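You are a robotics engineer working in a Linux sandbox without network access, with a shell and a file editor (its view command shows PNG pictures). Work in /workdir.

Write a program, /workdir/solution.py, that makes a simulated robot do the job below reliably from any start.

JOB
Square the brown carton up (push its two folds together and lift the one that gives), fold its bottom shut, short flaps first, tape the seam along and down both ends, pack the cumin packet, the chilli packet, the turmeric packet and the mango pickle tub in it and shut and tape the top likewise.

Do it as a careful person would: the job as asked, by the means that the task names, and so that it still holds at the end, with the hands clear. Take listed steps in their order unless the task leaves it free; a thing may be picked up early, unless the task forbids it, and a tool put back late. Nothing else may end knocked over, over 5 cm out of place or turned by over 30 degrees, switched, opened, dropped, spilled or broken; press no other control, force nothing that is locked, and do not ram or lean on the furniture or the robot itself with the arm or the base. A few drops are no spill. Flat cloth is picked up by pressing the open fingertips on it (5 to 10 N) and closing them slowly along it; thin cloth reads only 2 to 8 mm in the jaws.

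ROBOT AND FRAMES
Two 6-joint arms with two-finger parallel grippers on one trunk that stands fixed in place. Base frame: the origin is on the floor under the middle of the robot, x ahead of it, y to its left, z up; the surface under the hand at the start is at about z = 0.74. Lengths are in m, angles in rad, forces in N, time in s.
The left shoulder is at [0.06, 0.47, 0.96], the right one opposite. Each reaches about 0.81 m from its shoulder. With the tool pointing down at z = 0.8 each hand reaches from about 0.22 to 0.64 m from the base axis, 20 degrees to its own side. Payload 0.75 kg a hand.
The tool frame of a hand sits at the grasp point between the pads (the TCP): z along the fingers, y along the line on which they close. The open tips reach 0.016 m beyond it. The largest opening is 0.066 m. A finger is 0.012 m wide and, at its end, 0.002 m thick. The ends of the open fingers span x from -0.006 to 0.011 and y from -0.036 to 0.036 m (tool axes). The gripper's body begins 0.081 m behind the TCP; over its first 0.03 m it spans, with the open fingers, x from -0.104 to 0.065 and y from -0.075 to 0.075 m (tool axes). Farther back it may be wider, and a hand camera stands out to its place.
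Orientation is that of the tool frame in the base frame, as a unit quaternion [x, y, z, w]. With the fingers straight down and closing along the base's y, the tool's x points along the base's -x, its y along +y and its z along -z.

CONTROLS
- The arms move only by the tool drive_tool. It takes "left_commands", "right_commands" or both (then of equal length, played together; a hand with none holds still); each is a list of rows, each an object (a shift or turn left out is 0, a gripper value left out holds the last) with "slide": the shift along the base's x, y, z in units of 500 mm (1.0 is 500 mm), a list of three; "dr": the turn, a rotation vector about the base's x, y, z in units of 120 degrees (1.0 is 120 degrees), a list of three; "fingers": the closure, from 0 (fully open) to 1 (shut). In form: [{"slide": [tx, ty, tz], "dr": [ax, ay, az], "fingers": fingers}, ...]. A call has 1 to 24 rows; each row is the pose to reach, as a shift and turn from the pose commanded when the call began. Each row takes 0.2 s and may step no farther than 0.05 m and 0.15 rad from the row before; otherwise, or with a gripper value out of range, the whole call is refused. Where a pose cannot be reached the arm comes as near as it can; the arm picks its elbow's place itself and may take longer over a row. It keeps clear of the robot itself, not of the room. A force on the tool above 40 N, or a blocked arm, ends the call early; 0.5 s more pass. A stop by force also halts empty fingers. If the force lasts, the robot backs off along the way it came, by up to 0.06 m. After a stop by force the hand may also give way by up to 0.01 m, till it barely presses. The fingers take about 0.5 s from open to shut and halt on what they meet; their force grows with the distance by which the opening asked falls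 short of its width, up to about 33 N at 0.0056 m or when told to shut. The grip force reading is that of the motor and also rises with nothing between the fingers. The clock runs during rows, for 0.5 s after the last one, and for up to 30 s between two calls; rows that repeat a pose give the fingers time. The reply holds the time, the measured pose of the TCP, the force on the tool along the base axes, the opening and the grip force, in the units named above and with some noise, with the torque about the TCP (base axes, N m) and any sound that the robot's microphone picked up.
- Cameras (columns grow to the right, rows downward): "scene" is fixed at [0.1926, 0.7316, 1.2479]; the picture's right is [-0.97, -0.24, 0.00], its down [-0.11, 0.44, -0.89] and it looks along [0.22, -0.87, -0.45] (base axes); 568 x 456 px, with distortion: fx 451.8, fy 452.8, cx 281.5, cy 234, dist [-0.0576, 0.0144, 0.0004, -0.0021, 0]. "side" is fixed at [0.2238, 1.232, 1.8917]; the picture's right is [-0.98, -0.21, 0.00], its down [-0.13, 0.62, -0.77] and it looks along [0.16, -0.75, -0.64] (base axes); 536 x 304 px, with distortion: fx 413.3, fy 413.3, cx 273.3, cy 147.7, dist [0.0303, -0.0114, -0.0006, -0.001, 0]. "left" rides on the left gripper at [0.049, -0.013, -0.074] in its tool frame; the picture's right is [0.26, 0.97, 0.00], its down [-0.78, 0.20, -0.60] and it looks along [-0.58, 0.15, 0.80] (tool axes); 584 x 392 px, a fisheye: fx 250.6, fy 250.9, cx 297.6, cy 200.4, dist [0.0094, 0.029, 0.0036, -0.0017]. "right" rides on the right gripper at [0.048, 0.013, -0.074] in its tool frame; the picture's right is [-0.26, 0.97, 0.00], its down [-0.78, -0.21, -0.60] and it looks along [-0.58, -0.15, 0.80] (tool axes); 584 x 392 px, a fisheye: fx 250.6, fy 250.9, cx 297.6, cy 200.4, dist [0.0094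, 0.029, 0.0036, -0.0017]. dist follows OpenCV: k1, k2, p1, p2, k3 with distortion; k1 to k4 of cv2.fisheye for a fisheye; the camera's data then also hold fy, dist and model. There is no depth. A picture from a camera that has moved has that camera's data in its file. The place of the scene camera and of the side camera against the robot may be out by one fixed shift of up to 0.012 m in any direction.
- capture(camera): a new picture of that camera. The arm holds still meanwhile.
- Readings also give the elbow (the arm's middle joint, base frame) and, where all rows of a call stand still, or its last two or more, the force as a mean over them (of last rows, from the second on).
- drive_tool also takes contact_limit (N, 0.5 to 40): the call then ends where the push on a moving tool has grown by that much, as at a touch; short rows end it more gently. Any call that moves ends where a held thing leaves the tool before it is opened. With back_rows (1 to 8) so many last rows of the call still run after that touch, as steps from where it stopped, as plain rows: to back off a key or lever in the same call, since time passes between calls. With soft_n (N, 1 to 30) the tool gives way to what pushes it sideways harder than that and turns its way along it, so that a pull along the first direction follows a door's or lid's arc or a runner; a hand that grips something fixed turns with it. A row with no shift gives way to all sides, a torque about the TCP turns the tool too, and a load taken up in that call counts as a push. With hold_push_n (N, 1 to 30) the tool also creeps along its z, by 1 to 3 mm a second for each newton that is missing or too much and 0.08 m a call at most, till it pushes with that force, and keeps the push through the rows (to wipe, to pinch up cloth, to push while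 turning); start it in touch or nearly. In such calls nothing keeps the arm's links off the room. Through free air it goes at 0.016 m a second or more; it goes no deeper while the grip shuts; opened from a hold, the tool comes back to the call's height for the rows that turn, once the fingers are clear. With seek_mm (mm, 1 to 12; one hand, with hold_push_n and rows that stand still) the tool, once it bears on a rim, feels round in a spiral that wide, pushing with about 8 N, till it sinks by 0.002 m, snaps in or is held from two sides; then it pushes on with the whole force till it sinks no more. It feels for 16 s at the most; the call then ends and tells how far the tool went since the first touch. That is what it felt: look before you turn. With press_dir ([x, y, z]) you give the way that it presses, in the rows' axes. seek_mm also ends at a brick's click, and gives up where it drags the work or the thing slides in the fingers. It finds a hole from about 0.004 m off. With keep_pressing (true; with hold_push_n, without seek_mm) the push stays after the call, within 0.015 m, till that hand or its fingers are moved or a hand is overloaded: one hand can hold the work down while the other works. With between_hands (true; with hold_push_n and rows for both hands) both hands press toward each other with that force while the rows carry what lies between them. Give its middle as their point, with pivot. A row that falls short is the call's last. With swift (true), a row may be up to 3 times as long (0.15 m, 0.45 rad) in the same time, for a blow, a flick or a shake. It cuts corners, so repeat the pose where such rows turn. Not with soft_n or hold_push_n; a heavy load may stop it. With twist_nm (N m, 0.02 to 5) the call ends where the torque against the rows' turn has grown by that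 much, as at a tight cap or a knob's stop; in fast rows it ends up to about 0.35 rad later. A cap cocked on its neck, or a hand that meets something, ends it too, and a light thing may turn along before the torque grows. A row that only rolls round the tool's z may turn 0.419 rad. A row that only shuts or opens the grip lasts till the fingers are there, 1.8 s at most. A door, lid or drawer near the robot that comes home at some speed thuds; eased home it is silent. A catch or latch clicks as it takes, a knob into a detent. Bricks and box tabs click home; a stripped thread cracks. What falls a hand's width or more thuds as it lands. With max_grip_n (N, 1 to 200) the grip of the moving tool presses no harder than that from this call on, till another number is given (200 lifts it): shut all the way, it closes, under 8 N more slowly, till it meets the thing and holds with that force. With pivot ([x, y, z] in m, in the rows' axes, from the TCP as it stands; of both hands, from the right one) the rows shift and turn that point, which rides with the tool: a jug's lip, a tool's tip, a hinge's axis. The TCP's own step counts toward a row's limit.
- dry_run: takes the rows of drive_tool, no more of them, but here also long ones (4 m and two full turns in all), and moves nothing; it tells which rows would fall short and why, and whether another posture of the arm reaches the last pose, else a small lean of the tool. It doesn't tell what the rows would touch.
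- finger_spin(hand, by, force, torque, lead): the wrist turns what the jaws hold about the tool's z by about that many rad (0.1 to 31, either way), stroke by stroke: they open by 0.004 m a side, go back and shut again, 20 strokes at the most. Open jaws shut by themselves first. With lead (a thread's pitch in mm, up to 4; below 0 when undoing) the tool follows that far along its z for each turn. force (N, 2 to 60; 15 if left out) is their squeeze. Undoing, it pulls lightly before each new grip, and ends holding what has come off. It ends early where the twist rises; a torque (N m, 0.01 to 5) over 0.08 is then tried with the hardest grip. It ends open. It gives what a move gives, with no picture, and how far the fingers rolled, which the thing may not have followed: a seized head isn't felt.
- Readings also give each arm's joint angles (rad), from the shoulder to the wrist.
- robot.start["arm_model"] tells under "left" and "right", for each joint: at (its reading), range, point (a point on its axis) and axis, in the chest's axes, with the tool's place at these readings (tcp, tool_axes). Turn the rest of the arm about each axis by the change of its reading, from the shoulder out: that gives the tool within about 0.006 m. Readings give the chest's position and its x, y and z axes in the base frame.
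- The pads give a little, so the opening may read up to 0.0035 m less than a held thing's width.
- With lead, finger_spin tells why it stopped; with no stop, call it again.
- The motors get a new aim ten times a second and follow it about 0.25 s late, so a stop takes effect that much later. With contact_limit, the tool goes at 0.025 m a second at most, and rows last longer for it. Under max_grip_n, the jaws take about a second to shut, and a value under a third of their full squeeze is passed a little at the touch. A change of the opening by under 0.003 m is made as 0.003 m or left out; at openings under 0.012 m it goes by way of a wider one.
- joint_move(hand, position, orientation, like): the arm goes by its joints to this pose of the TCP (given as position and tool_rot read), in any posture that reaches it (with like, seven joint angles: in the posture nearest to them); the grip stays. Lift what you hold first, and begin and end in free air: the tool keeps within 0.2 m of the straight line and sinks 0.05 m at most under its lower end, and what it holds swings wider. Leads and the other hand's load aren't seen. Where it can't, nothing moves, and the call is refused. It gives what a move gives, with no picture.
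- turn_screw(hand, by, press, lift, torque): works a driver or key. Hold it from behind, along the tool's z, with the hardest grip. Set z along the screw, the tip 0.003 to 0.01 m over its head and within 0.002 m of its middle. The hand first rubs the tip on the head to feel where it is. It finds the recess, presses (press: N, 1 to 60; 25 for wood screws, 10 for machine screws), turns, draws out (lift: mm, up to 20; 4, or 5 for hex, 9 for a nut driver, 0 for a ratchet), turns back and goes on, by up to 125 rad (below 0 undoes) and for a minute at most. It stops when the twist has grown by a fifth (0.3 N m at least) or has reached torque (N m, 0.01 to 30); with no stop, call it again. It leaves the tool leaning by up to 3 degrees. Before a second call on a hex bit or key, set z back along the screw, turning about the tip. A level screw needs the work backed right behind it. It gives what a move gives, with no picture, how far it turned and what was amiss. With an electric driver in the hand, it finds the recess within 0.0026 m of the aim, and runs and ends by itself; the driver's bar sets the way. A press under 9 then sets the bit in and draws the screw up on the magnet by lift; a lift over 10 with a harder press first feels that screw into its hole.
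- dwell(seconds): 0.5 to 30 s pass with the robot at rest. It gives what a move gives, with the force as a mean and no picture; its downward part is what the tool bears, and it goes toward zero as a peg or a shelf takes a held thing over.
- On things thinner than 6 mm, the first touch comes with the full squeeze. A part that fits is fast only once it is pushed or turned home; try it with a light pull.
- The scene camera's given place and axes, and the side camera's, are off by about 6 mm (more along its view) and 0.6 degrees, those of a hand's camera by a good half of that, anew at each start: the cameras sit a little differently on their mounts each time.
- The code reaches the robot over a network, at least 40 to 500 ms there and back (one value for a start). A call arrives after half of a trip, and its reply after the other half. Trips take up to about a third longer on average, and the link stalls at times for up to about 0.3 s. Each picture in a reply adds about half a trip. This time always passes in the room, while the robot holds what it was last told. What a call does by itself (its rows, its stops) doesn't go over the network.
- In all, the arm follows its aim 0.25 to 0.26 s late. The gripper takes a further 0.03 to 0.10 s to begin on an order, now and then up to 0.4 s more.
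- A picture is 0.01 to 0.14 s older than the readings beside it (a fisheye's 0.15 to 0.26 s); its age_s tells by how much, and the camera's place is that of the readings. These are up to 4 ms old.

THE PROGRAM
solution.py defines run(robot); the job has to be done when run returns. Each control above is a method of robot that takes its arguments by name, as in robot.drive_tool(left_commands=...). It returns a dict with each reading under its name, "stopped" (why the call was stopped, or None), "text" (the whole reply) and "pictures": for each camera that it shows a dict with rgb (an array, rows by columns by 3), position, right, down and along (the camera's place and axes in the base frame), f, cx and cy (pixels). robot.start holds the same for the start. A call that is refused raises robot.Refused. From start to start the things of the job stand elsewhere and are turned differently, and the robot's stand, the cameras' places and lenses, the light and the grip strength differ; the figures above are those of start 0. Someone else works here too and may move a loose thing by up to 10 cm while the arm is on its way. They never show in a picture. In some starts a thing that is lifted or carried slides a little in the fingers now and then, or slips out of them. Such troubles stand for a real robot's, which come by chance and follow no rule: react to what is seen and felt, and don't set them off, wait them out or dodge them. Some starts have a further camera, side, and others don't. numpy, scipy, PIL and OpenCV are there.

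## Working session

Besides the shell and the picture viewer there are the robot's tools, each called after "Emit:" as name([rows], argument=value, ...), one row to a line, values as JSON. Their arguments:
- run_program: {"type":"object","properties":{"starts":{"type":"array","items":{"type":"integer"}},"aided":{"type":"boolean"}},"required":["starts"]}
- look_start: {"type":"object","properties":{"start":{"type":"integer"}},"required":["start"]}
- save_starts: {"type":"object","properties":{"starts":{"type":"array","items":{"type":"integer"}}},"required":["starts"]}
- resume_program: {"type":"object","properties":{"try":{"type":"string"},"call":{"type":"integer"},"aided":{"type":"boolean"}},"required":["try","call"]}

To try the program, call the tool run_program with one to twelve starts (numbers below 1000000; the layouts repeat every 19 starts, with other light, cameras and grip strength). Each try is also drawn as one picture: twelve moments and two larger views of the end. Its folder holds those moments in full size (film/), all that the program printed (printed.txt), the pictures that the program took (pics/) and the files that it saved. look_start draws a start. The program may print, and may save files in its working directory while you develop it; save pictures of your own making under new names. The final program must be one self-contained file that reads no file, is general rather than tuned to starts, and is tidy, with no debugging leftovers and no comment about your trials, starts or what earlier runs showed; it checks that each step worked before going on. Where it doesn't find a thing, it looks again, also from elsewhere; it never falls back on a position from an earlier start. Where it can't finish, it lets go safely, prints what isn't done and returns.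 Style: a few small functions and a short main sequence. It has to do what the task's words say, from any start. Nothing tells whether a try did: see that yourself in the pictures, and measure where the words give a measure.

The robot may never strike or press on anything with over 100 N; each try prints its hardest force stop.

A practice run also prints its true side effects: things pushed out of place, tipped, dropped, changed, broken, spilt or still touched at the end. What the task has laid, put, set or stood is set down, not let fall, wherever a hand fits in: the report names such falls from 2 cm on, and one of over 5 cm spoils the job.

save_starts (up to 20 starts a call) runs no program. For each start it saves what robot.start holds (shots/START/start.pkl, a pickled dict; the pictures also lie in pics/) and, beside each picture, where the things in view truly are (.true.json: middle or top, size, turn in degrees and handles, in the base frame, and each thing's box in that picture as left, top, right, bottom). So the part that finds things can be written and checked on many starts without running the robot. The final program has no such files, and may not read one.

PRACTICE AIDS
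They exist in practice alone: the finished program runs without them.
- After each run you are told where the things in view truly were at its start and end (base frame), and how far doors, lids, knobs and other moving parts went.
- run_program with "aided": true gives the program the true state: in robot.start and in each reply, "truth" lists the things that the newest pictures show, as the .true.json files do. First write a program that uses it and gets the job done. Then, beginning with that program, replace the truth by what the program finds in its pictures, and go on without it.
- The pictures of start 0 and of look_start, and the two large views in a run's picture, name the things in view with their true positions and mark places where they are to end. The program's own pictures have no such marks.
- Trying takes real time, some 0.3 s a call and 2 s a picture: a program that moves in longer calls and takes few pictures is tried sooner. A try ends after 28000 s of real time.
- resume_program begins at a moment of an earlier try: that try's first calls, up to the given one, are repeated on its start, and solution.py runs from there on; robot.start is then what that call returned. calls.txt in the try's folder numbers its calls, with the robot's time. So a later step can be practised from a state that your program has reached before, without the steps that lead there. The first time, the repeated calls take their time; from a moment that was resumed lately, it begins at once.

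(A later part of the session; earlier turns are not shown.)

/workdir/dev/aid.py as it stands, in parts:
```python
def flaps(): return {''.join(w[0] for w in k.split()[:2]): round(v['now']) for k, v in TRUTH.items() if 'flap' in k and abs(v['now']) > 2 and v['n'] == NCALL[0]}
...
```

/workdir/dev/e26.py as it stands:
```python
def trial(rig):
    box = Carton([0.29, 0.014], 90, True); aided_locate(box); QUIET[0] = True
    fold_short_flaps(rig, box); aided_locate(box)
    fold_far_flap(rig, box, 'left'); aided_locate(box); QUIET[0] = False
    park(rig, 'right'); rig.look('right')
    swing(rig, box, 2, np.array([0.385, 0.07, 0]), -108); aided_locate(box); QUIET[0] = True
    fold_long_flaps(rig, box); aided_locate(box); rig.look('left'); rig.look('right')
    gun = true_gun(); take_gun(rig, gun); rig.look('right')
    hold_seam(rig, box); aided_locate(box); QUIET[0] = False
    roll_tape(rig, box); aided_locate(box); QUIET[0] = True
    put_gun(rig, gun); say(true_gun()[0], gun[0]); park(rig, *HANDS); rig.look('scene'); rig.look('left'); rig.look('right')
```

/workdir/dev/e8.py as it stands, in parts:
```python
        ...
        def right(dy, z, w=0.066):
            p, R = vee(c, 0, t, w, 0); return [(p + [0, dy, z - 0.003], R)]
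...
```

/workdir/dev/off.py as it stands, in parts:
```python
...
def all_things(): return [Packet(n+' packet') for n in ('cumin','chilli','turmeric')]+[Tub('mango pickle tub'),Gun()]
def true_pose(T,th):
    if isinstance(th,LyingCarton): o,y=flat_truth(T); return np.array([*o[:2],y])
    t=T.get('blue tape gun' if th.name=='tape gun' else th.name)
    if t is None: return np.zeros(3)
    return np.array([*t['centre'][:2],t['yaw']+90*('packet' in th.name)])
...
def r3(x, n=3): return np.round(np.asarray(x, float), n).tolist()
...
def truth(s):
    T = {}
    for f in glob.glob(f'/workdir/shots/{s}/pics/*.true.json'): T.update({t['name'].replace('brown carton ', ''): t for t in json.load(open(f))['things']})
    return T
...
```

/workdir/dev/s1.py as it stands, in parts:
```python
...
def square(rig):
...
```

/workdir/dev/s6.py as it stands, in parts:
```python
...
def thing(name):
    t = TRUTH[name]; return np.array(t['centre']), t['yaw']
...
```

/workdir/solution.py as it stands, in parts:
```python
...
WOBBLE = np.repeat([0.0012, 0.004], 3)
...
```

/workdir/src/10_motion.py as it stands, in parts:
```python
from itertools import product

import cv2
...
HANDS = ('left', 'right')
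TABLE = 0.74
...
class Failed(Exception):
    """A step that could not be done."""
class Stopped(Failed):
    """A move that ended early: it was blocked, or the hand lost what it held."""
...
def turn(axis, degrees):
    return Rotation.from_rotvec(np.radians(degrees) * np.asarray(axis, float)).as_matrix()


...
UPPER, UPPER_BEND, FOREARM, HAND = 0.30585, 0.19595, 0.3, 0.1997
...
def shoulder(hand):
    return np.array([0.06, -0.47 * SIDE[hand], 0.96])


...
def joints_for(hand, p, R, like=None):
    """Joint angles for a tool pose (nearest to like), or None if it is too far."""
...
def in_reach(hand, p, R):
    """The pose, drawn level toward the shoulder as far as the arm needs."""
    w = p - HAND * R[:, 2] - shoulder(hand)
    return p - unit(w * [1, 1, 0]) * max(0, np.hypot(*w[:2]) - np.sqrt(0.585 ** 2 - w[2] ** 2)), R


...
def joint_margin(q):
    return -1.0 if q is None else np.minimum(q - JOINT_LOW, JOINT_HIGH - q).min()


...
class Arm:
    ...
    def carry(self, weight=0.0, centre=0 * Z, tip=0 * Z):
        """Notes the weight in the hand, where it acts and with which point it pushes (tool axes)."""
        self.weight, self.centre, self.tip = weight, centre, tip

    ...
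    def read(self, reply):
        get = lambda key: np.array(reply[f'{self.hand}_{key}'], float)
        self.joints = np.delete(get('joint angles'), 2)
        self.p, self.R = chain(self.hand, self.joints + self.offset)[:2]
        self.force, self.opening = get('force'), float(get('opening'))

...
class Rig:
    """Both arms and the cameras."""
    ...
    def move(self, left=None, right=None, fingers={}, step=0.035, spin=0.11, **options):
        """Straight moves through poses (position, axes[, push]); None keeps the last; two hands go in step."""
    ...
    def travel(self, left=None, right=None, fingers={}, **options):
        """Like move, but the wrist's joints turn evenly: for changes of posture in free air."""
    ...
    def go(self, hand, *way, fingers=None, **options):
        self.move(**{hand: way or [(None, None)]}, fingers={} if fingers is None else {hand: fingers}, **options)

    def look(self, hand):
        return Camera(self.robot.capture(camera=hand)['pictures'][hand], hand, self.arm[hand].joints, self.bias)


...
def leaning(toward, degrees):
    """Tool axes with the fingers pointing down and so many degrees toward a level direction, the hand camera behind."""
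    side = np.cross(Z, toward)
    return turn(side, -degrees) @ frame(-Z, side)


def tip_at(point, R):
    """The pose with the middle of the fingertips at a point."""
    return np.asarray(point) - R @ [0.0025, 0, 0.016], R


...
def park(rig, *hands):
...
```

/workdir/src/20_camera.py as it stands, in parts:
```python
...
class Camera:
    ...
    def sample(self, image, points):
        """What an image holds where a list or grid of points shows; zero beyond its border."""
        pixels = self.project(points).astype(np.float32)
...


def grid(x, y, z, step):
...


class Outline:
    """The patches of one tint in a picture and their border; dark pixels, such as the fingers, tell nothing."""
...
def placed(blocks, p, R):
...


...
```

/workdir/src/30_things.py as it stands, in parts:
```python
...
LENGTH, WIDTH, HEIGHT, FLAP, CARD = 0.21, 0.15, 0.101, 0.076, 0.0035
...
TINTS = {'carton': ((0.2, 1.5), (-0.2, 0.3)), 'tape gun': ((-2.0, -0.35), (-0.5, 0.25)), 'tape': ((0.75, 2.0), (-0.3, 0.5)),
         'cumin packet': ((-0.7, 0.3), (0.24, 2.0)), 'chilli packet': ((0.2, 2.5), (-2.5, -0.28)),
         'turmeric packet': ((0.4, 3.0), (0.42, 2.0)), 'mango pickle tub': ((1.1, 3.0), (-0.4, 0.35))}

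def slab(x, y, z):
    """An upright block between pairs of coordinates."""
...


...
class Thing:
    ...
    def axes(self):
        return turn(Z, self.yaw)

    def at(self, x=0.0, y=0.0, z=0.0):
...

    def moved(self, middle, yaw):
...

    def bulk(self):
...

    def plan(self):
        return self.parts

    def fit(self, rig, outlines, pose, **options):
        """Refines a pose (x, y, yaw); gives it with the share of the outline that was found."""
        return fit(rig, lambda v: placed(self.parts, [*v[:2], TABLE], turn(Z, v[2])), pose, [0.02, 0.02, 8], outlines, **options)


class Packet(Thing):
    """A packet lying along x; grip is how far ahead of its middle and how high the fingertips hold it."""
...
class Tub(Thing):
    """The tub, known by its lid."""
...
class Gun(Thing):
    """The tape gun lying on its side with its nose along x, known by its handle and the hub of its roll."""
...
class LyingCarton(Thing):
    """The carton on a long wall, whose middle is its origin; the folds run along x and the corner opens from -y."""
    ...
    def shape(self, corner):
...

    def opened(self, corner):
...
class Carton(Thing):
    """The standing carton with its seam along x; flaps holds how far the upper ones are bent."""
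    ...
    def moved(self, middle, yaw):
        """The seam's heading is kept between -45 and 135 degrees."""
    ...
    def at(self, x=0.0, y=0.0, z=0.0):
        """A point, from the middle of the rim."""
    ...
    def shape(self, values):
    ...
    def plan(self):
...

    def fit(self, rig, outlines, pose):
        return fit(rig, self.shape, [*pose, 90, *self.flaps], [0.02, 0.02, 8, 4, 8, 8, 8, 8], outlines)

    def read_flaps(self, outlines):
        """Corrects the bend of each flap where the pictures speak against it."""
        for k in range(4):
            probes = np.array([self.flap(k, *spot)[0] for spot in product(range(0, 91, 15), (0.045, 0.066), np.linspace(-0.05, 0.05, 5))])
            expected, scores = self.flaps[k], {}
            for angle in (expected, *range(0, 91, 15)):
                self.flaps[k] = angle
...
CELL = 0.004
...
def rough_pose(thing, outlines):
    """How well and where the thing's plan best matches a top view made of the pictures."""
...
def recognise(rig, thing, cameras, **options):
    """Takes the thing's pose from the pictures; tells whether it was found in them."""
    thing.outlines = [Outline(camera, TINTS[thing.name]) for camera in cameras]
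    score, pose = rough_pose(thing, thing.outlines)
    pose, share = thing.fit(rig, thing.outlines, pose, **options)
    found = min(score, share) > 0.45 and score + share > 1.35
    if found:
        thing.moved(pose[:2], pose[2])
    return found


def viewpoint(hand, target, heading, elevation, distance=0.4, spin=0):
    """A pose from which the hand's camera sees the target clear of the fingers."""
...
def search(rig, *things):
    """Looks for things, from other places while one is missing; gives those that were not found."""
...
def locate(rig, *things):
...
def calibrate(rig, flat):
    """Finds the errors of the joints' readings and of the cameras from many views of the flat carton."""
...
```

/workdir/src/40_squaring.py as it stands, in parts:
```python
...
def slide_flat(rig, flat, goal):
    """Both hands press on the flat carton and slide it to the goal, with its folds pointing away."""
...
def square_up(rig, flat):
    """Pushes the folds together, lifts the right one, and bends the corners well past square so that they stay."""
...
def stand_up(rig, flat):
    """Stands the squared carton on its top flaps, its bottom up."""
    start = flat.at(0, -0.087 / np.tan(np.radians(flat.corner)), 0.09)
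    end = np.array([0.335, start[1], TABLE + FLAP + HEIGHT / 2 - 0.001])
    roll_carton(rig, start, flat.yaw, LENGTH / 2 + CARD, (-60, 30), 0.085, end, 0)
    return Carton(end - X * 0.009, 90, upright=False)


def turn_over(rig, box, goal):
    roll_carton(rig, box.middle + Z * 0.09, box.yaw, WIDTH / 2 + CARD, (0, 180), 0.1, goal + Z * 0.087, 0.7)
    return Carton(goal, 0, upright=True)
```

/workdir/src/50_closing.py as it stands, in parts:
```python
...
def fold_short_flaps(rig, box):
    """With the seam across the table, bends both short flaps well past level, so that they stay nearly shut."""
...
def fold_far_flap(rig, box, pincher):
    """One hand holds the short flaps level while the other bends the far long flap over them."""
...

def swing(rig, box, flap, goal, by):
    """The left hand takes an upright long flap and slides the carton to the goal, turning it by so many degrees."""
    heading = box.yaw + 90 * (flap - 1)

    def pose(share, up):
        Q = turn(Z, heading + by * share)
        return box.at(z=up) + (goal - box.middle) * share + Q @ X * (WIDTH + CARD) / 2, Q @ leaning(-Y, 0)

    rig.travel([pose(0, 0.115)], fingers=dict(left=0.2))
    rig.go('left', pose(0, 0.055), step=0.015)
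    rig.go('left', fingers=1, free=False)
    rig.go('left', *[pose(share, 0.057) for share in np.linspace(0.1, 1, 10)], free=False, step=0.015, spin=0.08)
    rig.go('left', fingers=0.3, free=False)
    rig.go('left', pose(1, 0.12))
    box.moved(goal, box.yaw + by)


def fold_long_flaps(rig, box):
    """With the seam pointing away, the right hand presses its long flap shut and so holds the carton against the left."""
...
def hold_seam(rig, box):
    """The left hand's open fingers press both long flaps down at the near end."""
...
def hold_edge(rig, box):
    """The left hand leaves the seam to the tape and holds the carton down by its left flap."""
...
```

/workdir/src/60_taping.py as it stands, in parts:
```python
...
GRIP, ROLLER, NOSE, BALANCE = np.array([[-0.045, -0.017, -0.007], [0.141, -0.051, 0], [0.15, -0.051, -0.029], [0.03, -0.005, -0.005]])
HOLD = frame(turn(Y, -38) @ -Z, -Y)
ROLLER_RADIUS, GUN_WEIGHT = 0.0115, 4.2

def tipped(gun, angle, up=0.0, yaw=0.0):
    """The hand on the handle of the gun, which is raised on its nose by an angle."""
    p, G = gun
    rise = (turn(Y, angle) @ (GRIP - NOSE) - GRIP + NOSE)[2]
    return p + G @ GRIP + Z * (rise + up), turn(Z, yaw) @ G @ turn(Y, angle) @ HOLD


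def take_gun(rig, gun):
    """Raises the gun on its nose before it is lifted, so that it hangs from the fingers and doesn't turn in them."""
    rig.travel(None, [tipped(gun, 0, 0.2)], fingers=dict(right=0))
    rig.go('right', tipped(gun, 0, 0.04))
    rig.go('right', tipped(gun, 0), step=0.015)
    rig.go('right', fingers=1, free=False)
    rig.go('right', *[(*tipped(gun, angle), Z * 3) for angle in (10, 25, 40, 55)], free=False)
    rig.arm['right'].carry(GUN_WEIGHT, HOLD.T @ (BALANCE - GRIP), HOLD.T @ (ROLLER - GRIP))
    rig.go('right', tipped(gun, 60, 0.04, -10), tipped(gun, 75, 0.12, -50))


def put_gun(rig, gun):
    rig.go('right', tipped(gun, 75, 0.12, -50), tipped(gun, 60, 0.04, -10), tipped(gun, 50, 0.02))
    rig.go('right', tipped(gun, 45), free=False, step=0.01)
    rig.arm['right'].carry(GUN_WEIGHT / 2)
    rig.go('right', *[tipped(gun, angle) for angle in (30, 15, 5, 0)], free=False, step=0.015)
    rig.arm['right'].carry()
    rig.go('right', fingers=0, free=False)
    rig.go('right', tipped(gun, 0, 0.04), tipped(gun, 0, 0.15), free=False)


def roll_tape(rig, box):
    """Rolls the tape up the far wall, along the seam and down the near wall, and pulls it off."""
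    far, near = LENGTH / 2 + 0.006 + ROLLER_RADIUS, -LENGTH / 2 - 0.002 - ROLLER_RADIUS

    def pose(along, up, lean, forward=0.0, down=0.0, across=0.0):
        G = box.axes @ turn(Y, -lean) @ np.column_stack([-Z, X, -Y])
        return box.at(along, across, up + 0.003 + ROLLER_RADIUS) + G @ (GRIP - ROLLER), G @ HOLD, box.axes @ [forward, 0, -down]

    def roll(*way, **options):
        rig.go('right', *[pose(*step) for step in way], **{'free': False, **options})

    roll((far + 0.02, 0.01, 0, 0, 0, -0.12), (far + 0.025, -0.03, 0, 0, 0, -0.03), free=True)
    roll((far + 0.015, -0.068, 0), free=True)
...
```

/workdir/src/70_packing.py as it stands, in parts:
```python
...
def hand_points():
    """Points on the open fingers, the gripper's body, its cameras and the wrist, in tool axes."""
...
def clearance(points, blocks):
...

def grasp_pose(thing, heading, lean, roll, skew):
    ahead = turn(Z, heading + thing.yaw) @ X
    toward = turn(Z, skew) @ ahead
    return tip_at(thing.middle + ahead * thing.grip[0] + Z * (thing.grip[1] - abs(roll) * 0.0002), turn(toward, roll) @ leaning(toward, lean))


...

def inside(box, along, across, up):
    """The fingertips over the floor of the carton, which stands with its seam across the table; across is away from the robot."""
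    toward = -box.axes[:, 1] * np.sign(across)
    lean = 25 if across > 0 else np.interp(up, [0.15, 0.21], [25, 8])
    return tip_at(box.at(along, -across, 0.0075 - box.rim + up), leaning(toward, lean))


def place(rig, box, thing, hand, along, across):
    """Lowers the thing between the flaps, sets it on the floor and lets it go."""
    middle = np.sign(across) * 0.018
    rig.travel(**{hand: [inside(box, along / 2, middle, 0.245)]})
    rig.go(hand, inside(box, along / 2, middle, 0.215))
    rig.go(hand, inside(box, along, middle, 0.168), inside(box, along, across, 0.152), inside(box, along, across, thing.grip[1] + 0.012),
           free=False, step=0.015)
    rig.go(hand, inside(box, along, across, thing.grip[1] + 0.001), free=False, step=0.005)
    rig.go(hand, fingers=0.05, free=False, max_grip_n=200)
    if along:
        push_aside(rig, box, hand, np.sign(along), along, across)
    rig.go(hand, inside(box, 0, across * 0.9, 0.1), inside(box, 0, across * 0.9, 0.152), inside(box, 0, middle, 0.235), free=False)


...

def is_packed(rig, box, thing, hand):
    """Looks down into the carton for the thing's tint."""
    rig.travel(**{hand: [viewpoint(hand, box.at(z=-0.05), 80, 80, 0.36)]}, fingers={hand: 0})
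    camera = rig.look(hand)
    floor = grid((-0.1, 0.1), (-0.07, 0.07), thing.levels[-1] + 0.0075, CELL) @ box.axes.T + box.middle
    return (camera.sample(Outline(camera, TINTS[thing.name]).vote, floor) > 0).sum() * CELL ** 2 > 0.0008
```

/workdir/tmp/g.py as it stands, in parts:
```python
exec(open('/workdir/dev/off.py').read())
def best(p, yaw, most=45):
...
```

```bash
cd /workdir; python3 - <<'E'
s=open('src/70_packing.py').read()
a=s.index("def grasp_pose"); b=s.index("def inside(")
s=s[:a]+'''def grasp_pose(thing, grasp, back=0.0, up=0.0):
    """A grasp is how far ahead of the middle the fingertips go, the way they come from, and the hand's lean, roll and skew."""
    ahead, heading, lean, roll, skew = grasp
    along = turn(Z, heading + thing.yaw) @ X
    toward = turn(Z, skew) @ along
    R = turn(toward, roll) @ leaning(toward, lean)
    return tip_at(thing.middle + along * ahead + Z * (thing.grip[1] - abs(roll) * 0.0002 + up) - R[:, 2] * back, R)


def grasp_cost(thing, hand, grasp, others):
    """Grows with an awkward hand, a stretched arm and a want of room."""
    p, R = grasp_pose(thing, grasp)
    q = joints_for(hand, p, R, np.array([0, 0, 0, 0, 1.0, 0]))
    if joint_margin(q) < 0.15 or q[4] < 0.3:
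        return np.inf
    top = np.array(list(product((-1, 0, 1), (-1, 1), [1], [1]))) @ thing.bulk().T
    points = np.vstack([top, *[p + (hand_points() - Z * back) @ R.T for back in (0, 0.03, 0.06)]])
    room = clearance(points, np.array([slab((0, 1), (-1, 1), (0.6, TABLE)), *[other.bulk() for other in others]]))
    stretch = np.linalg.norm(p - HAND * R[:, 2] - shoulder(hand))
    faults = [(grasp[2] - 25) / 12, grasp[3] / 12, grasp[4] / 14, max(stretch - 0.55, 0) / 0.015, max(0.012 - room, 0) / 0.004]
    return np.sum(np.square(faults)) + 0.2 * abs(q[5])


def plan_grasp(thing, others, ahead):
    """The best grasp, with its cost and its hand."""
    tilts = range(-24, 25, 12)
    ways = product(range(0, 360, 10), [0], [0]) if isinstance(thing, Tub) else product((0, 180), tilts, tilts)
    grasps = [(ahead, heading, lean, roll, skew) for (heading, roll, skew), lean in product(ways, range(15, 56, 10))]
    return min((grasp_cost(thing, hand, grasp, others), hand, grasp) for hand in HANDS for grasp in grasps)


def pick(rig, thing, hand, grasp):
    """Aims anew from close by, grips the thing and lifts it."""
    rig.travel(**{hand: [in_reach(hand, *grasp_pose(thing, grasp, 0.08, 0.14))]}, fingers={hand: 0})
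    rig.go(hand, grasp_pose(thing, grasp, 0.08, 0.02), grasp_pose(thing, grasp, 0.05))
    middle, yaw = thing.middle, thing.yaw
    if not recognise(rig, thing, [rig.look(hand)], wobble=WOBBLE / 100) or np.linalg.norm(thing.middle - middle) > 0.025:
        raise Stopped(f'the {thing.name} is not where it was')
    thing.yaw = yaw if isinstance(thing, Tub) else yaw + (thing.yaw - yaw + 90) % 180 - 90
    rig.go(hand, grasp_pose(thing, grasp, 0.04))
    rig.go(hand, grasp_pose(thing, grasp), step=0.012)
    rig.go(hand, fingers=1, free=False, max_grip_n=15)
    if abs(rig.arm[hand].opening - thing.width) > 0.008:
        raise Stopped(f'the {thing.name} was missed')
    rig.go(hand, grasp_pose(thing, grasp, 0, 0.03), step=0.012)
    rig.go(hand, in_reach(hand, *grasp_pose(thing, grasp, 0.06, 0.12)))


def draw_near(rig, thing, others):
    """Takes a thing that lies awkwardly by its near end and sets it down where it can be taken well."""
    cost, hand, grasp = plan_grasp(thing, others, -thing.size[0] / 4)
    if cost == np.inf:
        raise Failed(f'the {thing.name} is out of reach')
    pick(rig, thing, hand, grasp)
    grasp = grasp[0], 0, 25, 0, 0

    def cost_at(y):
        x, across = ([0.5, y, 0] - shoulder(hand))[:2]
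        thing.moved([0.5, y], np.degrees(np.arctan2(across, x)))
        return grasp_cost(thing, hand, grasp, others) + 10 * abs(y)

    cost_at(min(np.arange(-0.1, 0.13, 0.01), key=cost_at))
    rig.travel(**{hand: [grasp_pose(thing, grasp, 0, 0.12)]})
    rig.go(hand, grasp_pose(thing, grasp, 0, 0.035))
    rig.go(hand, grasp_pose(thing, grasp), free=False, step=0.008)
    rig.go(hand, fingers=0, free=False, max_grip_n=200)
    rig.go(hand, grasp_pose(thing, grasp, 0.05), grasp_pose(thing, grasp, 0.08, 0.14))


'''+s[b:]
s=s.replace('''    rig.travel(**{hand: [inside(box, along / 2, middle, 0.245)]})
''','''    rig.go(hand, in_reach(hand, rig.arm[hand].aim[0] * [1, 1, 0] + Z * 1.02, rig.arm[hand].aim[1]))
    rig.travel(**{hand: [inside(box, along / 2, middle, 0.255)]})
''')
s+='''def pack(rig, box, thing, others, spot):
    """Puts one thing into the carton at a spot of its floor."""
    locate(rig, thing, *others[:-1])
    cost, hand, grasp = plan_grasp(thing, [box, *others], thing.grip[0])
    if cost > 6.5:
        park(rig, *HANDS)
        draw_near(rig, thing, [box, *others])
        locate(rig, thing, *others[:-1])
        cost, hand, grasp = plan_grasp(thing, [box, *others], thing.grip[0])
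    if cost == np.inf:
        raise Failed(f'the {thing.name} cannot be gripped')
    park(rig, HANDS[hand == 'left'])
    pick(rig, thing, hand, grasp)
    place(rig, box, thing, hand, *spot)


'''
open('src/70_packing.py','w').write(s)
E
cat > tmp/t.py <<'E'
exec(open('dev/off.py').read()); import time
for s in range(19):
    T=truth(s); A=all_things(); line=f'{s:2d}'; t0=time.time()
    for th in A: tp=true_pose(T,th); th.moved(tp[:2],tp[2])
    if A[4].middle[0]==0: A[4].moved([0.43,{7:-0.164,8:-0.3,13:-0.24,14:-0.27,17:-0.29}[s]],0)
    box=Carton([0.305,0],90,True)
    for k in range(3):
        O=A[k+1:]+[box]; th=A[k]; b=plan_grasp(th,O,th.grip[0])
        if b[0]<6.5: continue
        b=plan_grasp(th,O,-0.021); hand=b[1]
        p,R=grasp_pose(th,b[2]); c=clearance(p+hand_points()@R.T,np.array([o.bulk() for o in O]))
        line+=f" | {k} {r3(th.middle[:2],2)} {b[0]:4.1f} {b[1][0]} {b[2][2:]} w{np.linalg.norm(p-HAND*R[:,2]-shoulder(b[1])):.2f} c{c*1000:.0f}".replace(', ',',')
        def cost_at(y):
            x, across = ([0.5, y, 0] - shoulder(hand))[:2]
            th.moved([0.5, y], np.degrees(np.arctan2(across, x)))
            return grasp_cost(th, hand, (-0.021,0,25,0,0), O) + 10 * abs(y)
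        y=min(np.arange(-0.1, 0.13, 0.01), key=cost_at); line+=f' -> {y:.2f} {cost_at(y):.1f} {plan_grasp(th,O,0.016)[0]:.1f}'
    print(line,f'{time.time()-t0:.1f}s')
E
python3 tmp/t.py
```

```text
 0 0.4s
 1 | 2 [0.58,-0.05]  2.4 r (35,0,12) w0.56 c17 -> -0.10 16.1 2.5 0.5s
 2 0.3s
 3 | 1 [0.61,0.04]  4.3 l (35,-12,-12) w0.56 c20 -> 0.12 4.2 0.7 | 2 [0.61,-0.04]  4.0 r (35,12,0) w0.56 c28 -> -0.10 16.1 0.7 0.7s
 4 0.3s
 5 | 2 [0.59,-0.03]  6.0 l (45,0,-24) w0.56 c21 -> 0.12 4.2 0.7 0.5s
 6 | 2 [0.59,0.01]  5.1 l (35,12,12) w0.57 c85 -> 0.12 4.2 0.7 0.5s
 7 | 2 [0.64,0.06]  9.1 l (45,-12,-24) w0.55 c26 -> 0.12 4.2 0.7 0.5s
 8 | 1 [0.58,-0.01]  5.7 r (35,12,0) w0.57 c6 -> -0.10 16.1 9.2 0.5s
 9 | 2 [0.63,-0.06]  7.2 r (35,12,24) w0.57 c21 -> -0.10 16.1 0.7 0.5s
10 | 1 [0.58,0.02]  4.0 l (35,-12,-12) w0.54 c18 -> 0.12 4.2 0.7 1.5s
11 | 1 [0.58,0.04]  4.4 l (35,-12,-12) w0.54 c7 -> 0.12 4.2 0.7 0.9s
12 | 0 [0.63,0.13]  6.3 l (35,-12,-24) w0.55 c8 -> 0.12 4.2 0.7 | 2 [0.62,-0.05] 24.1 r (45,24,24) w0.55 c4 -> -0.10 16.1 0.7 1.8s
13 0.3s
14 | 1 [0.62,0.05]  6.7 l (35,-12,-24) w0.56 c31 -> 0.12 4.2 0.7 | 2 [0.61,-0.04]  4.5 r (35,12,-12) w0.56 c13 -> -0.10 16.1 0.7 0.7s
15 0.3s
16 | 2 [0.61,-0.04]  2.7 r (35,0,12) w0.57 c39 -> -0.10 16.1 0.7 0.7s
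17 0.4s
18 | 1 [0.58,-0.01]  4.2 r (35,12,12) w0.56 c25 -> -0.10 16.1 4.6 0.8s
```

```bash
cd /workdir; python3 - <<'E'
s=open('src/70_packing.py').read()
s=s.replace("for back in (0, 0.03, 0.06)","for back in (0, 0.025, 0.05)")
s=s.replace("grasp_pose(thing, grasp, 0.08, 0.14))]}","grasp_pose(thing, grasp, 0.05, 0.17))]}").replace("rig.go(hand, grasp_pose(thing, grasp, 0.08, 0.02), grasp_pose(thing, grasp, 0.05))","rig.go(hand, grasp_pose(thing, grasp, 0.05, 0.04), grasp_pose(thing, grasp, 0.05))")
s=s.replace("in_reach(hand, *grasp_pose(thing, grasp, 0.06, 0.12))","in_reach(hand, *grasp_pose(thing, grasp, 0.03, 0.12))").replace("grasp_pose(thing, grasp, 0.05), grasp_pose(thing, grasp, 0.08, 0.14))","grasp_pose(thing, grasp, 0.03, 0.02), grasp_pose(thing, grasp, 0.03, 0.2))")
s=s.replace("[0.5, y","[0.51, y")
open('src/70_packing.py','w').write(s)
E
sed -i 's/\[0.5, y/[0.51, y/g' tmp/t.py; python3 tmp/t.py | grep '|'
```

```text
 1 | 2 [0.58,-0.05]  1.9 r (35,0,12) w0.56 c17 -> -0.10 8.8 4.3 0.5s
 3 | 1 [0.61,0.04]  4.3 l (35,-12,-12) w0.56 c20 -> 0.12 1.6 0.0 | 2 [0.61,-0.04]  4.0 r (35,12,0) w0.56 c28 -> -0.10 8.8 0.0 0.8s
 5 | 2 [0.59,-0.03]  6.0 l (45,0,-24) w0.56 c21 -> 0.12 1.6 0.0 0.5s
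 6 | 2 [0.59,0.01]  5.1 l (35,12,12) w0.57 c85 -> 0.12 1.6 0.0 0.5s
 7 | 2 [0.64,0.06]  9.1 l (45,-12,-24) w0.55 c26 -> 0.12 1.6 0.0 0.5s
 8 | 1 [0.58,-0.01]  5.7 r (35,12,0) w0.57 c6 -> -0.10 10.0 12.7 0.8s
 9 | 2 [0.63,-0.06]  7.2 r (35,12,24) w0.57 c21 -> -0.10 8.8 0.0 0.8s
10 | 1 [0.58,0.02]  3.3 l (35,-12,0) w0.55 c14 -> 0.12 1.6 0.0 1.0s
11 | 1 [0.58,0.04]  4.4 l (35,-12,-12) w0.54 c7 -> 0.12 1.6 0.0 0.9s
12 | 0 [0.63,0.13]  6.3 l (35,-12,-24) w0.55 c8 -> 0.12 1.6 0.0 | 2 [0.62,-0.05] 24.1 r (45,24,24) w0.55 c4 -> -0.10 8.8 0.8 1.0s
14 | 1 [0.62,0.05]  6.7 l (35,-12,-24) w0.56 c31 -> 0.12 1.6 0.0 | 2 [0.61,-0.04]  4.5 r (35,12,-12) w0.56 c13 -> -0.10 8.8 0.0 0.9s
16 | 2 [0.61,-0.04]  2.7 r (35,0,12) w0.57 c39 -> -0.10 8.8 0.0 0.6s
18 | 1 [0.58,-0.01]  4.2 r (35,12,12) w0.56 c25 -> -0.10 8.8 5.4 0.7s
```

```bash
cd /workdir; python3 - <<'E'
s=open('src/10_motion.py').read()
s=s.replace("from itertools import product\n","from copy import copy\nfrom itertools import product\n")
s+='''
def withdraw(rig):
    """Opens both hands where they are, draws them back along the fingers and lifts them clear."""
    rig.move([(rig.arm['left'].p, None)], [(rig.arm['right'].p, None)], dict(left=0, right=0), free=False, max_grip_n=200)
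    for hand, arm in rig.arm.items():
        arm.carry()
        back = arm.p - arm.R[:, 2] * 0.04
        rig.go(hand, (back, None), in_reach(hand, np.maximum(back, [-1, -1, 1.02]), arm.R), free=False, step=0.02)


'''
open('src/10_motion.py','w').write(s)

s=open('src/30_things.py').read()
s=s.replace('''    def plan(self):
        return self.parts
''','''    def plan(self):
        return self.parts

    def forms(self):
        """Takes on each form that the thing may have, the expected one first and last."""
        yield
''')
s=s.replace('''    def fit(self, rig, outlines, pose, **options):
        values, share = fit(rig, lambda v: placed(self.shape(v[3])''','''    def forms(self):
        for corner in (self.corner, 2, 88, 45, self.corner):
            self.opened(corner)
            yield

    def fit(self, rig, outlines, pose, **options):
        values, share = fit(rig, lambda v: placed(self.shape(v[3])''')
s=s.replace('''    score, pose = rough_pose(thing, thing.outlines)
    pose, share = thing.fit(rig, thing.outlines, pose, **options)
    found = min(score, share) > 0.45 and score + share > 1.35
    if found:
        thing.moved(pose[:2], pose[2])
    return found
''','''    for _ in thing.forms():
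        score, pose = rough_pose(thing, thing.outlines)
        pose, share = thing.fit(rig, thing.outlines, pose, **options)
        if min(score, share) > 0.45 and score + share > 1.35:
            thing.moved(pose[:2], pose[2])
            return True
    return False
''')
s=s.replace('''    def fit(self, rig, outlines, pose):
        return fit(rig, self.shape, [*pose, 90, *self.flaps], [0.02, 0.02, 8, 4, 8, 8, 8, 8], outlines)
''','''    def fit(self, rig, outlines, pose):
        pose = *pose[:2], self.yaw + (pose[2] - self.yaw + 90) % 180 - 90
        for _ in range(2):
            values, share = fit(rig, self.shape, [*pose, 90, *self.flaps], [0.02, 0.02, 8, 4, 8, 8, 8, 8], outlines)
            seen, pose = copy(self), values[:3]
            seen.middle, seen.yaw = np.append(pose[:2], TABLE), pose[2]
            seen.read_flaps(outlines)
        return pose, share
''')
open('src/30_things.py','w').write(s)

s=open('src/70_packing.py').read()
s=s.replace("def plan_grasp(thing, others, ahead):","def plan_grasp(thing, others, ahead, hands=HANDS):").replace("for hand in HANDS for grasp in grasps)","for hand in hands for grasp in grasps)")
a=s.index("def draw_near"); b=s.index("def inside(")
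s=s[:a]+'''def draw_near(rig, thing, others):
    """Takes a thing that lies awkwardly by its near end and sets it down where it can be taken well."""
    easy, plans = (-thing.size[0] / 4, 0, 25, 0, 0), []
    for hand in HANDS:
        cost, _, grasp = plan_grasp(thing, others, easy[0], [hand])
        for y in np.linspace(-0.12, 0.12, 13):
            spot = copy(thing)
            spot.moved([0.515, y], np.degrees(np.arctan2(y - shoulder(hand)[1], 0.455)))
            plans.append((cost + grasp_cost(spot, hand, easy, others), hand, grasp, spot))
    cost, hand, grasp, spot = min(plans, key=lambda plan: plan[0])
    if cost == np.inf:
        raise Failed(f'the {thing.name} is out of reach')
    pick(rig, thing, hand, grasp)
    rig.travel(**{hand: [grasp_pose(spot, easy, 0, 0.12)]})
    rig.go(hand, grasp_pose(spot, easy, 0, 0.035))
    rig.go(hand, grasp_pose(spot, easy), free=False, step=0.008)
    rig.go(hand, fingers=0, free=False, max_grip_n=200)
    rig.go(hand, grasp_pose(spot, easy, 0.03, 0.02), grasp_pose(spot, easy, 0.03, 0.2))
    thing.moved(spot.middle, spot.yaw)


'''+s[b:]
s=s.replace("    rig.travel(**{hand: [in_reach(hand, *grasp_pose(thing, grasp, 0.05, 0.17))]}, fingers={hand: 0})","    park(rig, HANDS[hand == 'left'])\n    rig.travel(**{hand: [in_reach(hand, *grasp_pose(thing, grasp, 0.05, 0.17))]}, fingers={hand: 0})")
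a=s.index("def is_packed")
s=s[:a]+'''def is_packed(rig, box, thing):
    """Looks down into the carton for the thing's tint."""
    hand = min(HANDS, key=lambda hand: np.linalg.norm(rig.arm[hand].p - box.middle))
    rig.travel(**{hand: [viewpoint(hand, box.at(z=-0.05), 80, 80, 0.36)]}, fingers={hand: 0})
    camera = rig.look(hand)
    floor = grid((-0.1, 0.1), (-0.07, 0.07), thing.levels[-1] + 0.0075, CELL) @ box.axes.T + box.middle
    return (camera.sample(Outline(camera, TINTS[thing.name]).vote, floor) > 0).sum() * CELL ** 2 > 0.0008


def pack(rig, box, thing, goods, gun, spot):
    """Puts one thing into the carton at a spot of its floor; the other goods still lie on the table."""
    locate(rig, thing, *goods)
    others = [box, gun, *goods]
    cost, hand, grasp = plan_grasp(thing, others, thing.grip[0])
    if cost > 6.5:
        draw_near(rig, thing, others)
        locate(rig, thing, *goods)
        cost, hand, grasp = plan_grasp(thing, others, thing.grip[0])
    if cost == np.inf:
        raise Failed(f'the {thing.name} cannot be gripped')
    pick(rig, thing, hand, grasp)
    place(rig, box, thing, hand, *spot)


'''
open('src/70_packing.py','w').write(s)

s=open('src/60_taping.py').read()
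a=s.index("def tipped")
s=s[:a]+'''def tipped(gun, angle, up=0.0, yaw=0.0):
    """The hand on the handle of the gun, which is raised on its nose by an angle."""
    rise = (turn(Y, angle) @ (GRIP - NOSE) - GRIP + NOSE)[2]
    return gun.at(*GRIP) + Z * (gun.size[2] / 2 + rise + up), turn(Z, yaw) @ gun.axes @ turn(Y, angle) @ HOLD


def take_gun(rig, gun):
    """Raises the gun on its nose before it is lifted, so that it hangs from the fingers and doesn't turn in them."""
    rig.travel(None, [tipped(gun, 0, 0.22)], fingers=dict(right=0))
    rig.go('right', tipped(gun, 0, 0.08))
    middle = gun.middle
    if not recognise(rig, gun, [rig.look('right')], wobble=WOBBLE / 100) or np.linalg.norm(gun.middle - middle) > 0.03:
        raise Stopped('the tape gun is not where it was')
    rig.go('right', tipped(gun, 0, 0.04))
    rig.go('right', tipped(gun, 0), step=0.015)
    rig.go('right', fingers=1, free=False, max_grip_n=200)
    if not 0.012 < rig.arm['right'].opening < 0.03:
        raise Stopped('the tape gun was missed')
    rig.go('right', *[(*tipped(gun, angle), Z * 3) for angle in (10, 25, 40, 55)], free=False)
    rig.arm['right'].carry(GUN_WEIGHT, HOLD.T @ (BALANCE - GRIP), HOLD.T @ (ROLLER - GRIP))
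    rig.go('right', tipped(gun, 60, 0.04, -10), tipped(gun, 75, 0.12, -50))


def put_gun(rig, gun):
    rig.go('right', tipped(gun, 75, 0.12, -50), tipped(gun, 60, 0.04, -10), tipped(gun, 50, 0.02))
    rig.go('right', tipped(gun, 45), free=False, step=0.01)
    rig.arm['right'].carry(GUN_WEIGHT / 2)
    rig.go('right', *[tipped(gun, angle) for angle in (30, 15, 5, 0)], free=False, step=0.015)
    rig.arm['right'].carry()
    rig.go('right', fingers=0, free=False)
    rig.go('right', tipped(gun, 0, 0.04), tipped(gun, 0, 0.22), free=False)


def roll_tape(rig, box):
    """Rolls the tape up the far wall, along the seam and down the near wall, and pulls it off."""
    far, near = LENGTH / 2 + 0.006 + ROLLER_RADIUS, -LENGTH / 2 - 0.002 - ROLLER_RADIUS

    def pose(along, up, lean, forward=0.0, down=0.0, across=0.0):
        G = box.axes @ turn(Y, -lean) @ np.column_stack([-Z, X, -Y])
        return box.at(along, across, up + 0.003 + ROLLER_RADIUS) + G @ (GRIP - ROLLER), G @ HOLD, box.axes @ [forward, 0, -down]

    def roll(*way, **options):
        rig.go('right', *[pose(*step) for step in way], **{'free': False, **options})

    roll((far + 0.02, 0.01, 0, 0, 0, -0.12), (far + 0.025, -0.03, 0, 0, 0, -0.03), free=True)
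    roll((far + 0.015, -0.06, 0), free=True)
    roll((far, -0.06, 0, -5), step=0.005)
    roll((far, -0.05, 0, -5, -3), (far, -0.015, 0, -5, -3), step=0.004)
    roll((far - 0.002, 0.008, 0, -1, -3), step=0.005)
    roll((far - 0.018, 0.006, 0, -2), step=0.006)
    roll((far - 0.025, -0.002, 2, 0, 10), (far - 0.075, -0.002, 3, 0, 10), step=0.008)
    hold_edge(rig, box)
    roll((near + 0.11, -0.002, 10, 0, 10), (near + 0.06, -0.002, 25, 0, 8), (near + 0.025, 0, 52, 0, 6), step=0.01, spin=0.06)
    roll((near + 0.005, 0, 54, 0, 5), (near - 0.008, -0.006, 54, 0, 2), (near - 0.006, -0.018, 54), step=0.005)
    roll((near, -0.018, 58, 7), (near, -0.06, 60, 7), step=0.004)
    roll((near, -0.06, 42, 4), (near - 0.03, -0.055, 40), step=0.008, spin=0.05)
    roll((near - 0.04, 0.05, 32), step=0.02)
    rig.go('left', (rig.arm['left'].p + box.axes @ [0, 0.02, 0.05], None), free=False)
    roll((near, 0.07, 20, 0, 0, -0.12), (0.06, 0.06, 0, 0, 0, -0.2))


def is_taped(rig, box):
    """Looks at the near end and the seam from the left, and at the far end from the right."""
    rig.travel([viewpoint('left', box.at(), 35 - box.yaw, 50)], [viewpoint('right', box.at(), 130 - box.yaw, 50, 0.33)], fingers=dict(left=0, right=0))
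    near, far = (Outline(rig.look(hand), TINTS['tape']) for hand in HANDS)
    wall = LENGTH / 2 + CARD
    stretches = [(near, -wall, -0.025), (far, wall, -0.025), *[(near, along, 0.004) for along in np.linspace(-0.085, 0.085, 5)]]
    across = np.linspace(-0.03, 0.03, 21)
    return all((o.camera.sample(o.vote, [box.at(x, y, z) for y in across]) > 0).mean() > 0.4 for o, x, z in stretches)


'''
open('src/60_taping.py','w').write(s)
E
cat > src/80_job.py <<'E'
# ---------------------------------------------------------------- the job

def ensure(rig, what, step, done, carton=None):
    """Repeats a step till it is seen to be done, with a fresh look at the carton after each try."""
    for _ in range(3):
        try:
            step()
        except Stopped as why:
            print(f'{what}: {why}')
            withdraw(rig)
        if carton:
            locate(rig, carton)
        if done():
            return
    raise Failed(f'could not {what}')


class Job:
    """The steps of the job. Places on the table are reckoned from where the tape gun lay."""

    def __init__(self, rig):
        self.rig, self.flat, self.gun = rig, LyingCarton(), Gun()
        self.box = self.home = None

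    def place(self, x, left_of_gun):
        return np.array([x, self.home.middle[1] + left_of_gun, TABLE])

    def square(self):
        rig, flat = self.rig, self.flat
        calibrate(rig, flat)
        locate(rig, self.gun)
        self.home = copy(self.gun)
        goal = self.place(0.335, 0.35)

        def lies_ready():
            return np.linalg.norm(flat.middle - goal) < 0.015 and abs(flat.yaw) < 3.5

        def open_up():
            if not lies_ready():
                ensure(rig, 'slide the flat carton', lambda: slide_flat(rig, flat, goal), lies_ready, flat)
            square_up(rig, flat)

        ensure(rig, 'square the carton up', open_up, lambda: abs(flat.corner - 90) < 12, flat)
        self.box = Carton(goal, 90, upright=False)
        self.tumble('stand the carton up', lambda: stand_up(rig, flat), flat)

    def tumble(self, what, step, before):
        """Turns the carton from the state before into that of self.box."""
        def done():
            return not search(self.rig, self.box) or bool(locate(self.rig, before))

        ensure(self.rig, what, step, done)

    def bring(self, goal, yaw, near=0.02, straight=7):
        """Slides the standing carton by a long flap till it is near a place and a heading."""
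        box = self.box

        def there():
            return np.linalg.norm(box.middle - goal) < near and abs(box.yaw - yaw) < straight

        if not there():
            ensure(self.rig, 'move the carton', lambda: swing(self.rig, box, goal, (yaw - box.yaw + 135) % 180 - 135), there, box)

    def shut(self, pincher, start, end, yaw):
        rig, box = self.rig, self.box
        self.bring(start, 90, 0.04, 12)
        ensure(rig, 'fold the short flaps', lambda: fold_short_flaps(rig, box), lambda: min(box.flaps[1::2]) > 35, box)
        ensure(rig, 'fold the first long flap', lambda: fold_far_flap(rig, box, pincher), lambda: box.flaps[0] > 20, box)
        self.bring(end, yaw)
        ensure(rig, 'fold the long flaps', lambda: fold_long_flaps(rig, box), lambda: min(box.flaps) > 25, box)

    def tape(self, rest):
        """Tapes the seam and lays the gun down as rest lies."""
        rig, box, gun = self.rig, self.box, self.gun

        def step():
            locate(rig, gun)
            park(rig, 'left')
            take_gun(rig, gun)
            hold_seam(rig, box)
            roll_tape(rig, box)
            put_gun(rig, rest)
            gun.moved(rest.middle, rest.yaw)

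        ensure(rig, 'tape the seam', step, lambda: is_taped(rig, box), box)

    def shut_bottom(self):
        self.shut('right', self.place(0.325, 0.35), self.place(0.32, 0.22), -15)

    def tape_bottom(self):
        aside = copy(self.home)
        aside.middle = aside.middle - Y * 0.03
        self.tape(aside)

    def turn_over(self):
        before, goal = self.box, self.place(0.335, 0.3)
        self.box = Carton(goal, 0, upright=True)
        self.tumble('turn the carton over', lambda: turn_over(self.rig, before, goal), before)

    def pack(self):
        rig, box = self.rig, self.box
        goods = [Packet('cumin packet'), Packet('chilli packet'), Packet('turmeric packet'), Tub('mango pickle tub')]
        for k, spot in enumerate(((0.02, 0.044), (-0.02, 0.044), (0, 0.045), (0, -0.054))):
            self.bring(np.array([0.305, 0, TABLE]), 90, 0.025, 8)
            thing, rest = goods[k], goods[k + 1:]
            ensure(rig, f'pack the {thing.name}', lambda: pack(rig, box, thing, rest, self.gun, spot), lambda: is_packed(rig, box, thing), box)

    def shut_top(self):
        self.shut('left', np.array([0.305, 0, TABLE]), self.place(0.39, 0.2), -20)

    def tape_top(self):
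        self.tape(self.home)


STEPS = {'square the carton up': Job.square, 'fold the bottom shut': Job.shut_bottom, 'tape the bottom': Job.tape_bottom,
         'turn the carton over': Job.turn_over, 'pack the goods': Job.pack, 'fold the top shut': Job.shut_top, 'tape the top': Job.tape_top}


def run(robot):
    rig = Rig(robot)
    job, todo = Job(rig), list(STEPS)
    try:
        while todo:
            STEPS[todo[0]](job)
            todo.pop(0)
        park(rig, *HANDS)
    except (Failed, robot.Refused) as why:
        print(f'Stopped: {why}. Not done: {", ".join(todo)}.')
        withdraw(rig)
E
python3 - <<'E'
s=open('/workdir/src/50_closing.py').read()
s=s.replace("def swing(rig, box, flap, goal, by):","def swing(rig, box, goal, by):").replace('''takes an upright long flap and slides the carton to the goal, turning it by so many degrees."""
    heading = box.yaw + 90 * (flap - 1)

''','''takes the upright near or left flap and slides the carton to the goal, turning it by so many degrees."""
''').replace("Q = turn(Z, heading + by * share)","Q = turn(Z, box.yaw + 90 + by * share)")
s=s.replace("    rig.travel([pose(0, 0.115)], fingers=dict(left=0.2))","    park(rig, 'right')\n    rig.travel([pose(0, 0.115)], fingers=dict(left=0.2))")
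open('/workdir/src/50_closing.py','w').write(s)
s=open('/workdir/src/40_squaring.py').read()
s=s.replace("    return Carton(end - X * 0.009, 90, upright=False)\n","").replace("    return Carton(goal, 0, upright=True)\n","")
open('/workdir/src/40_squaring.py','w').write(s)
E
```

```text
(no output)
```

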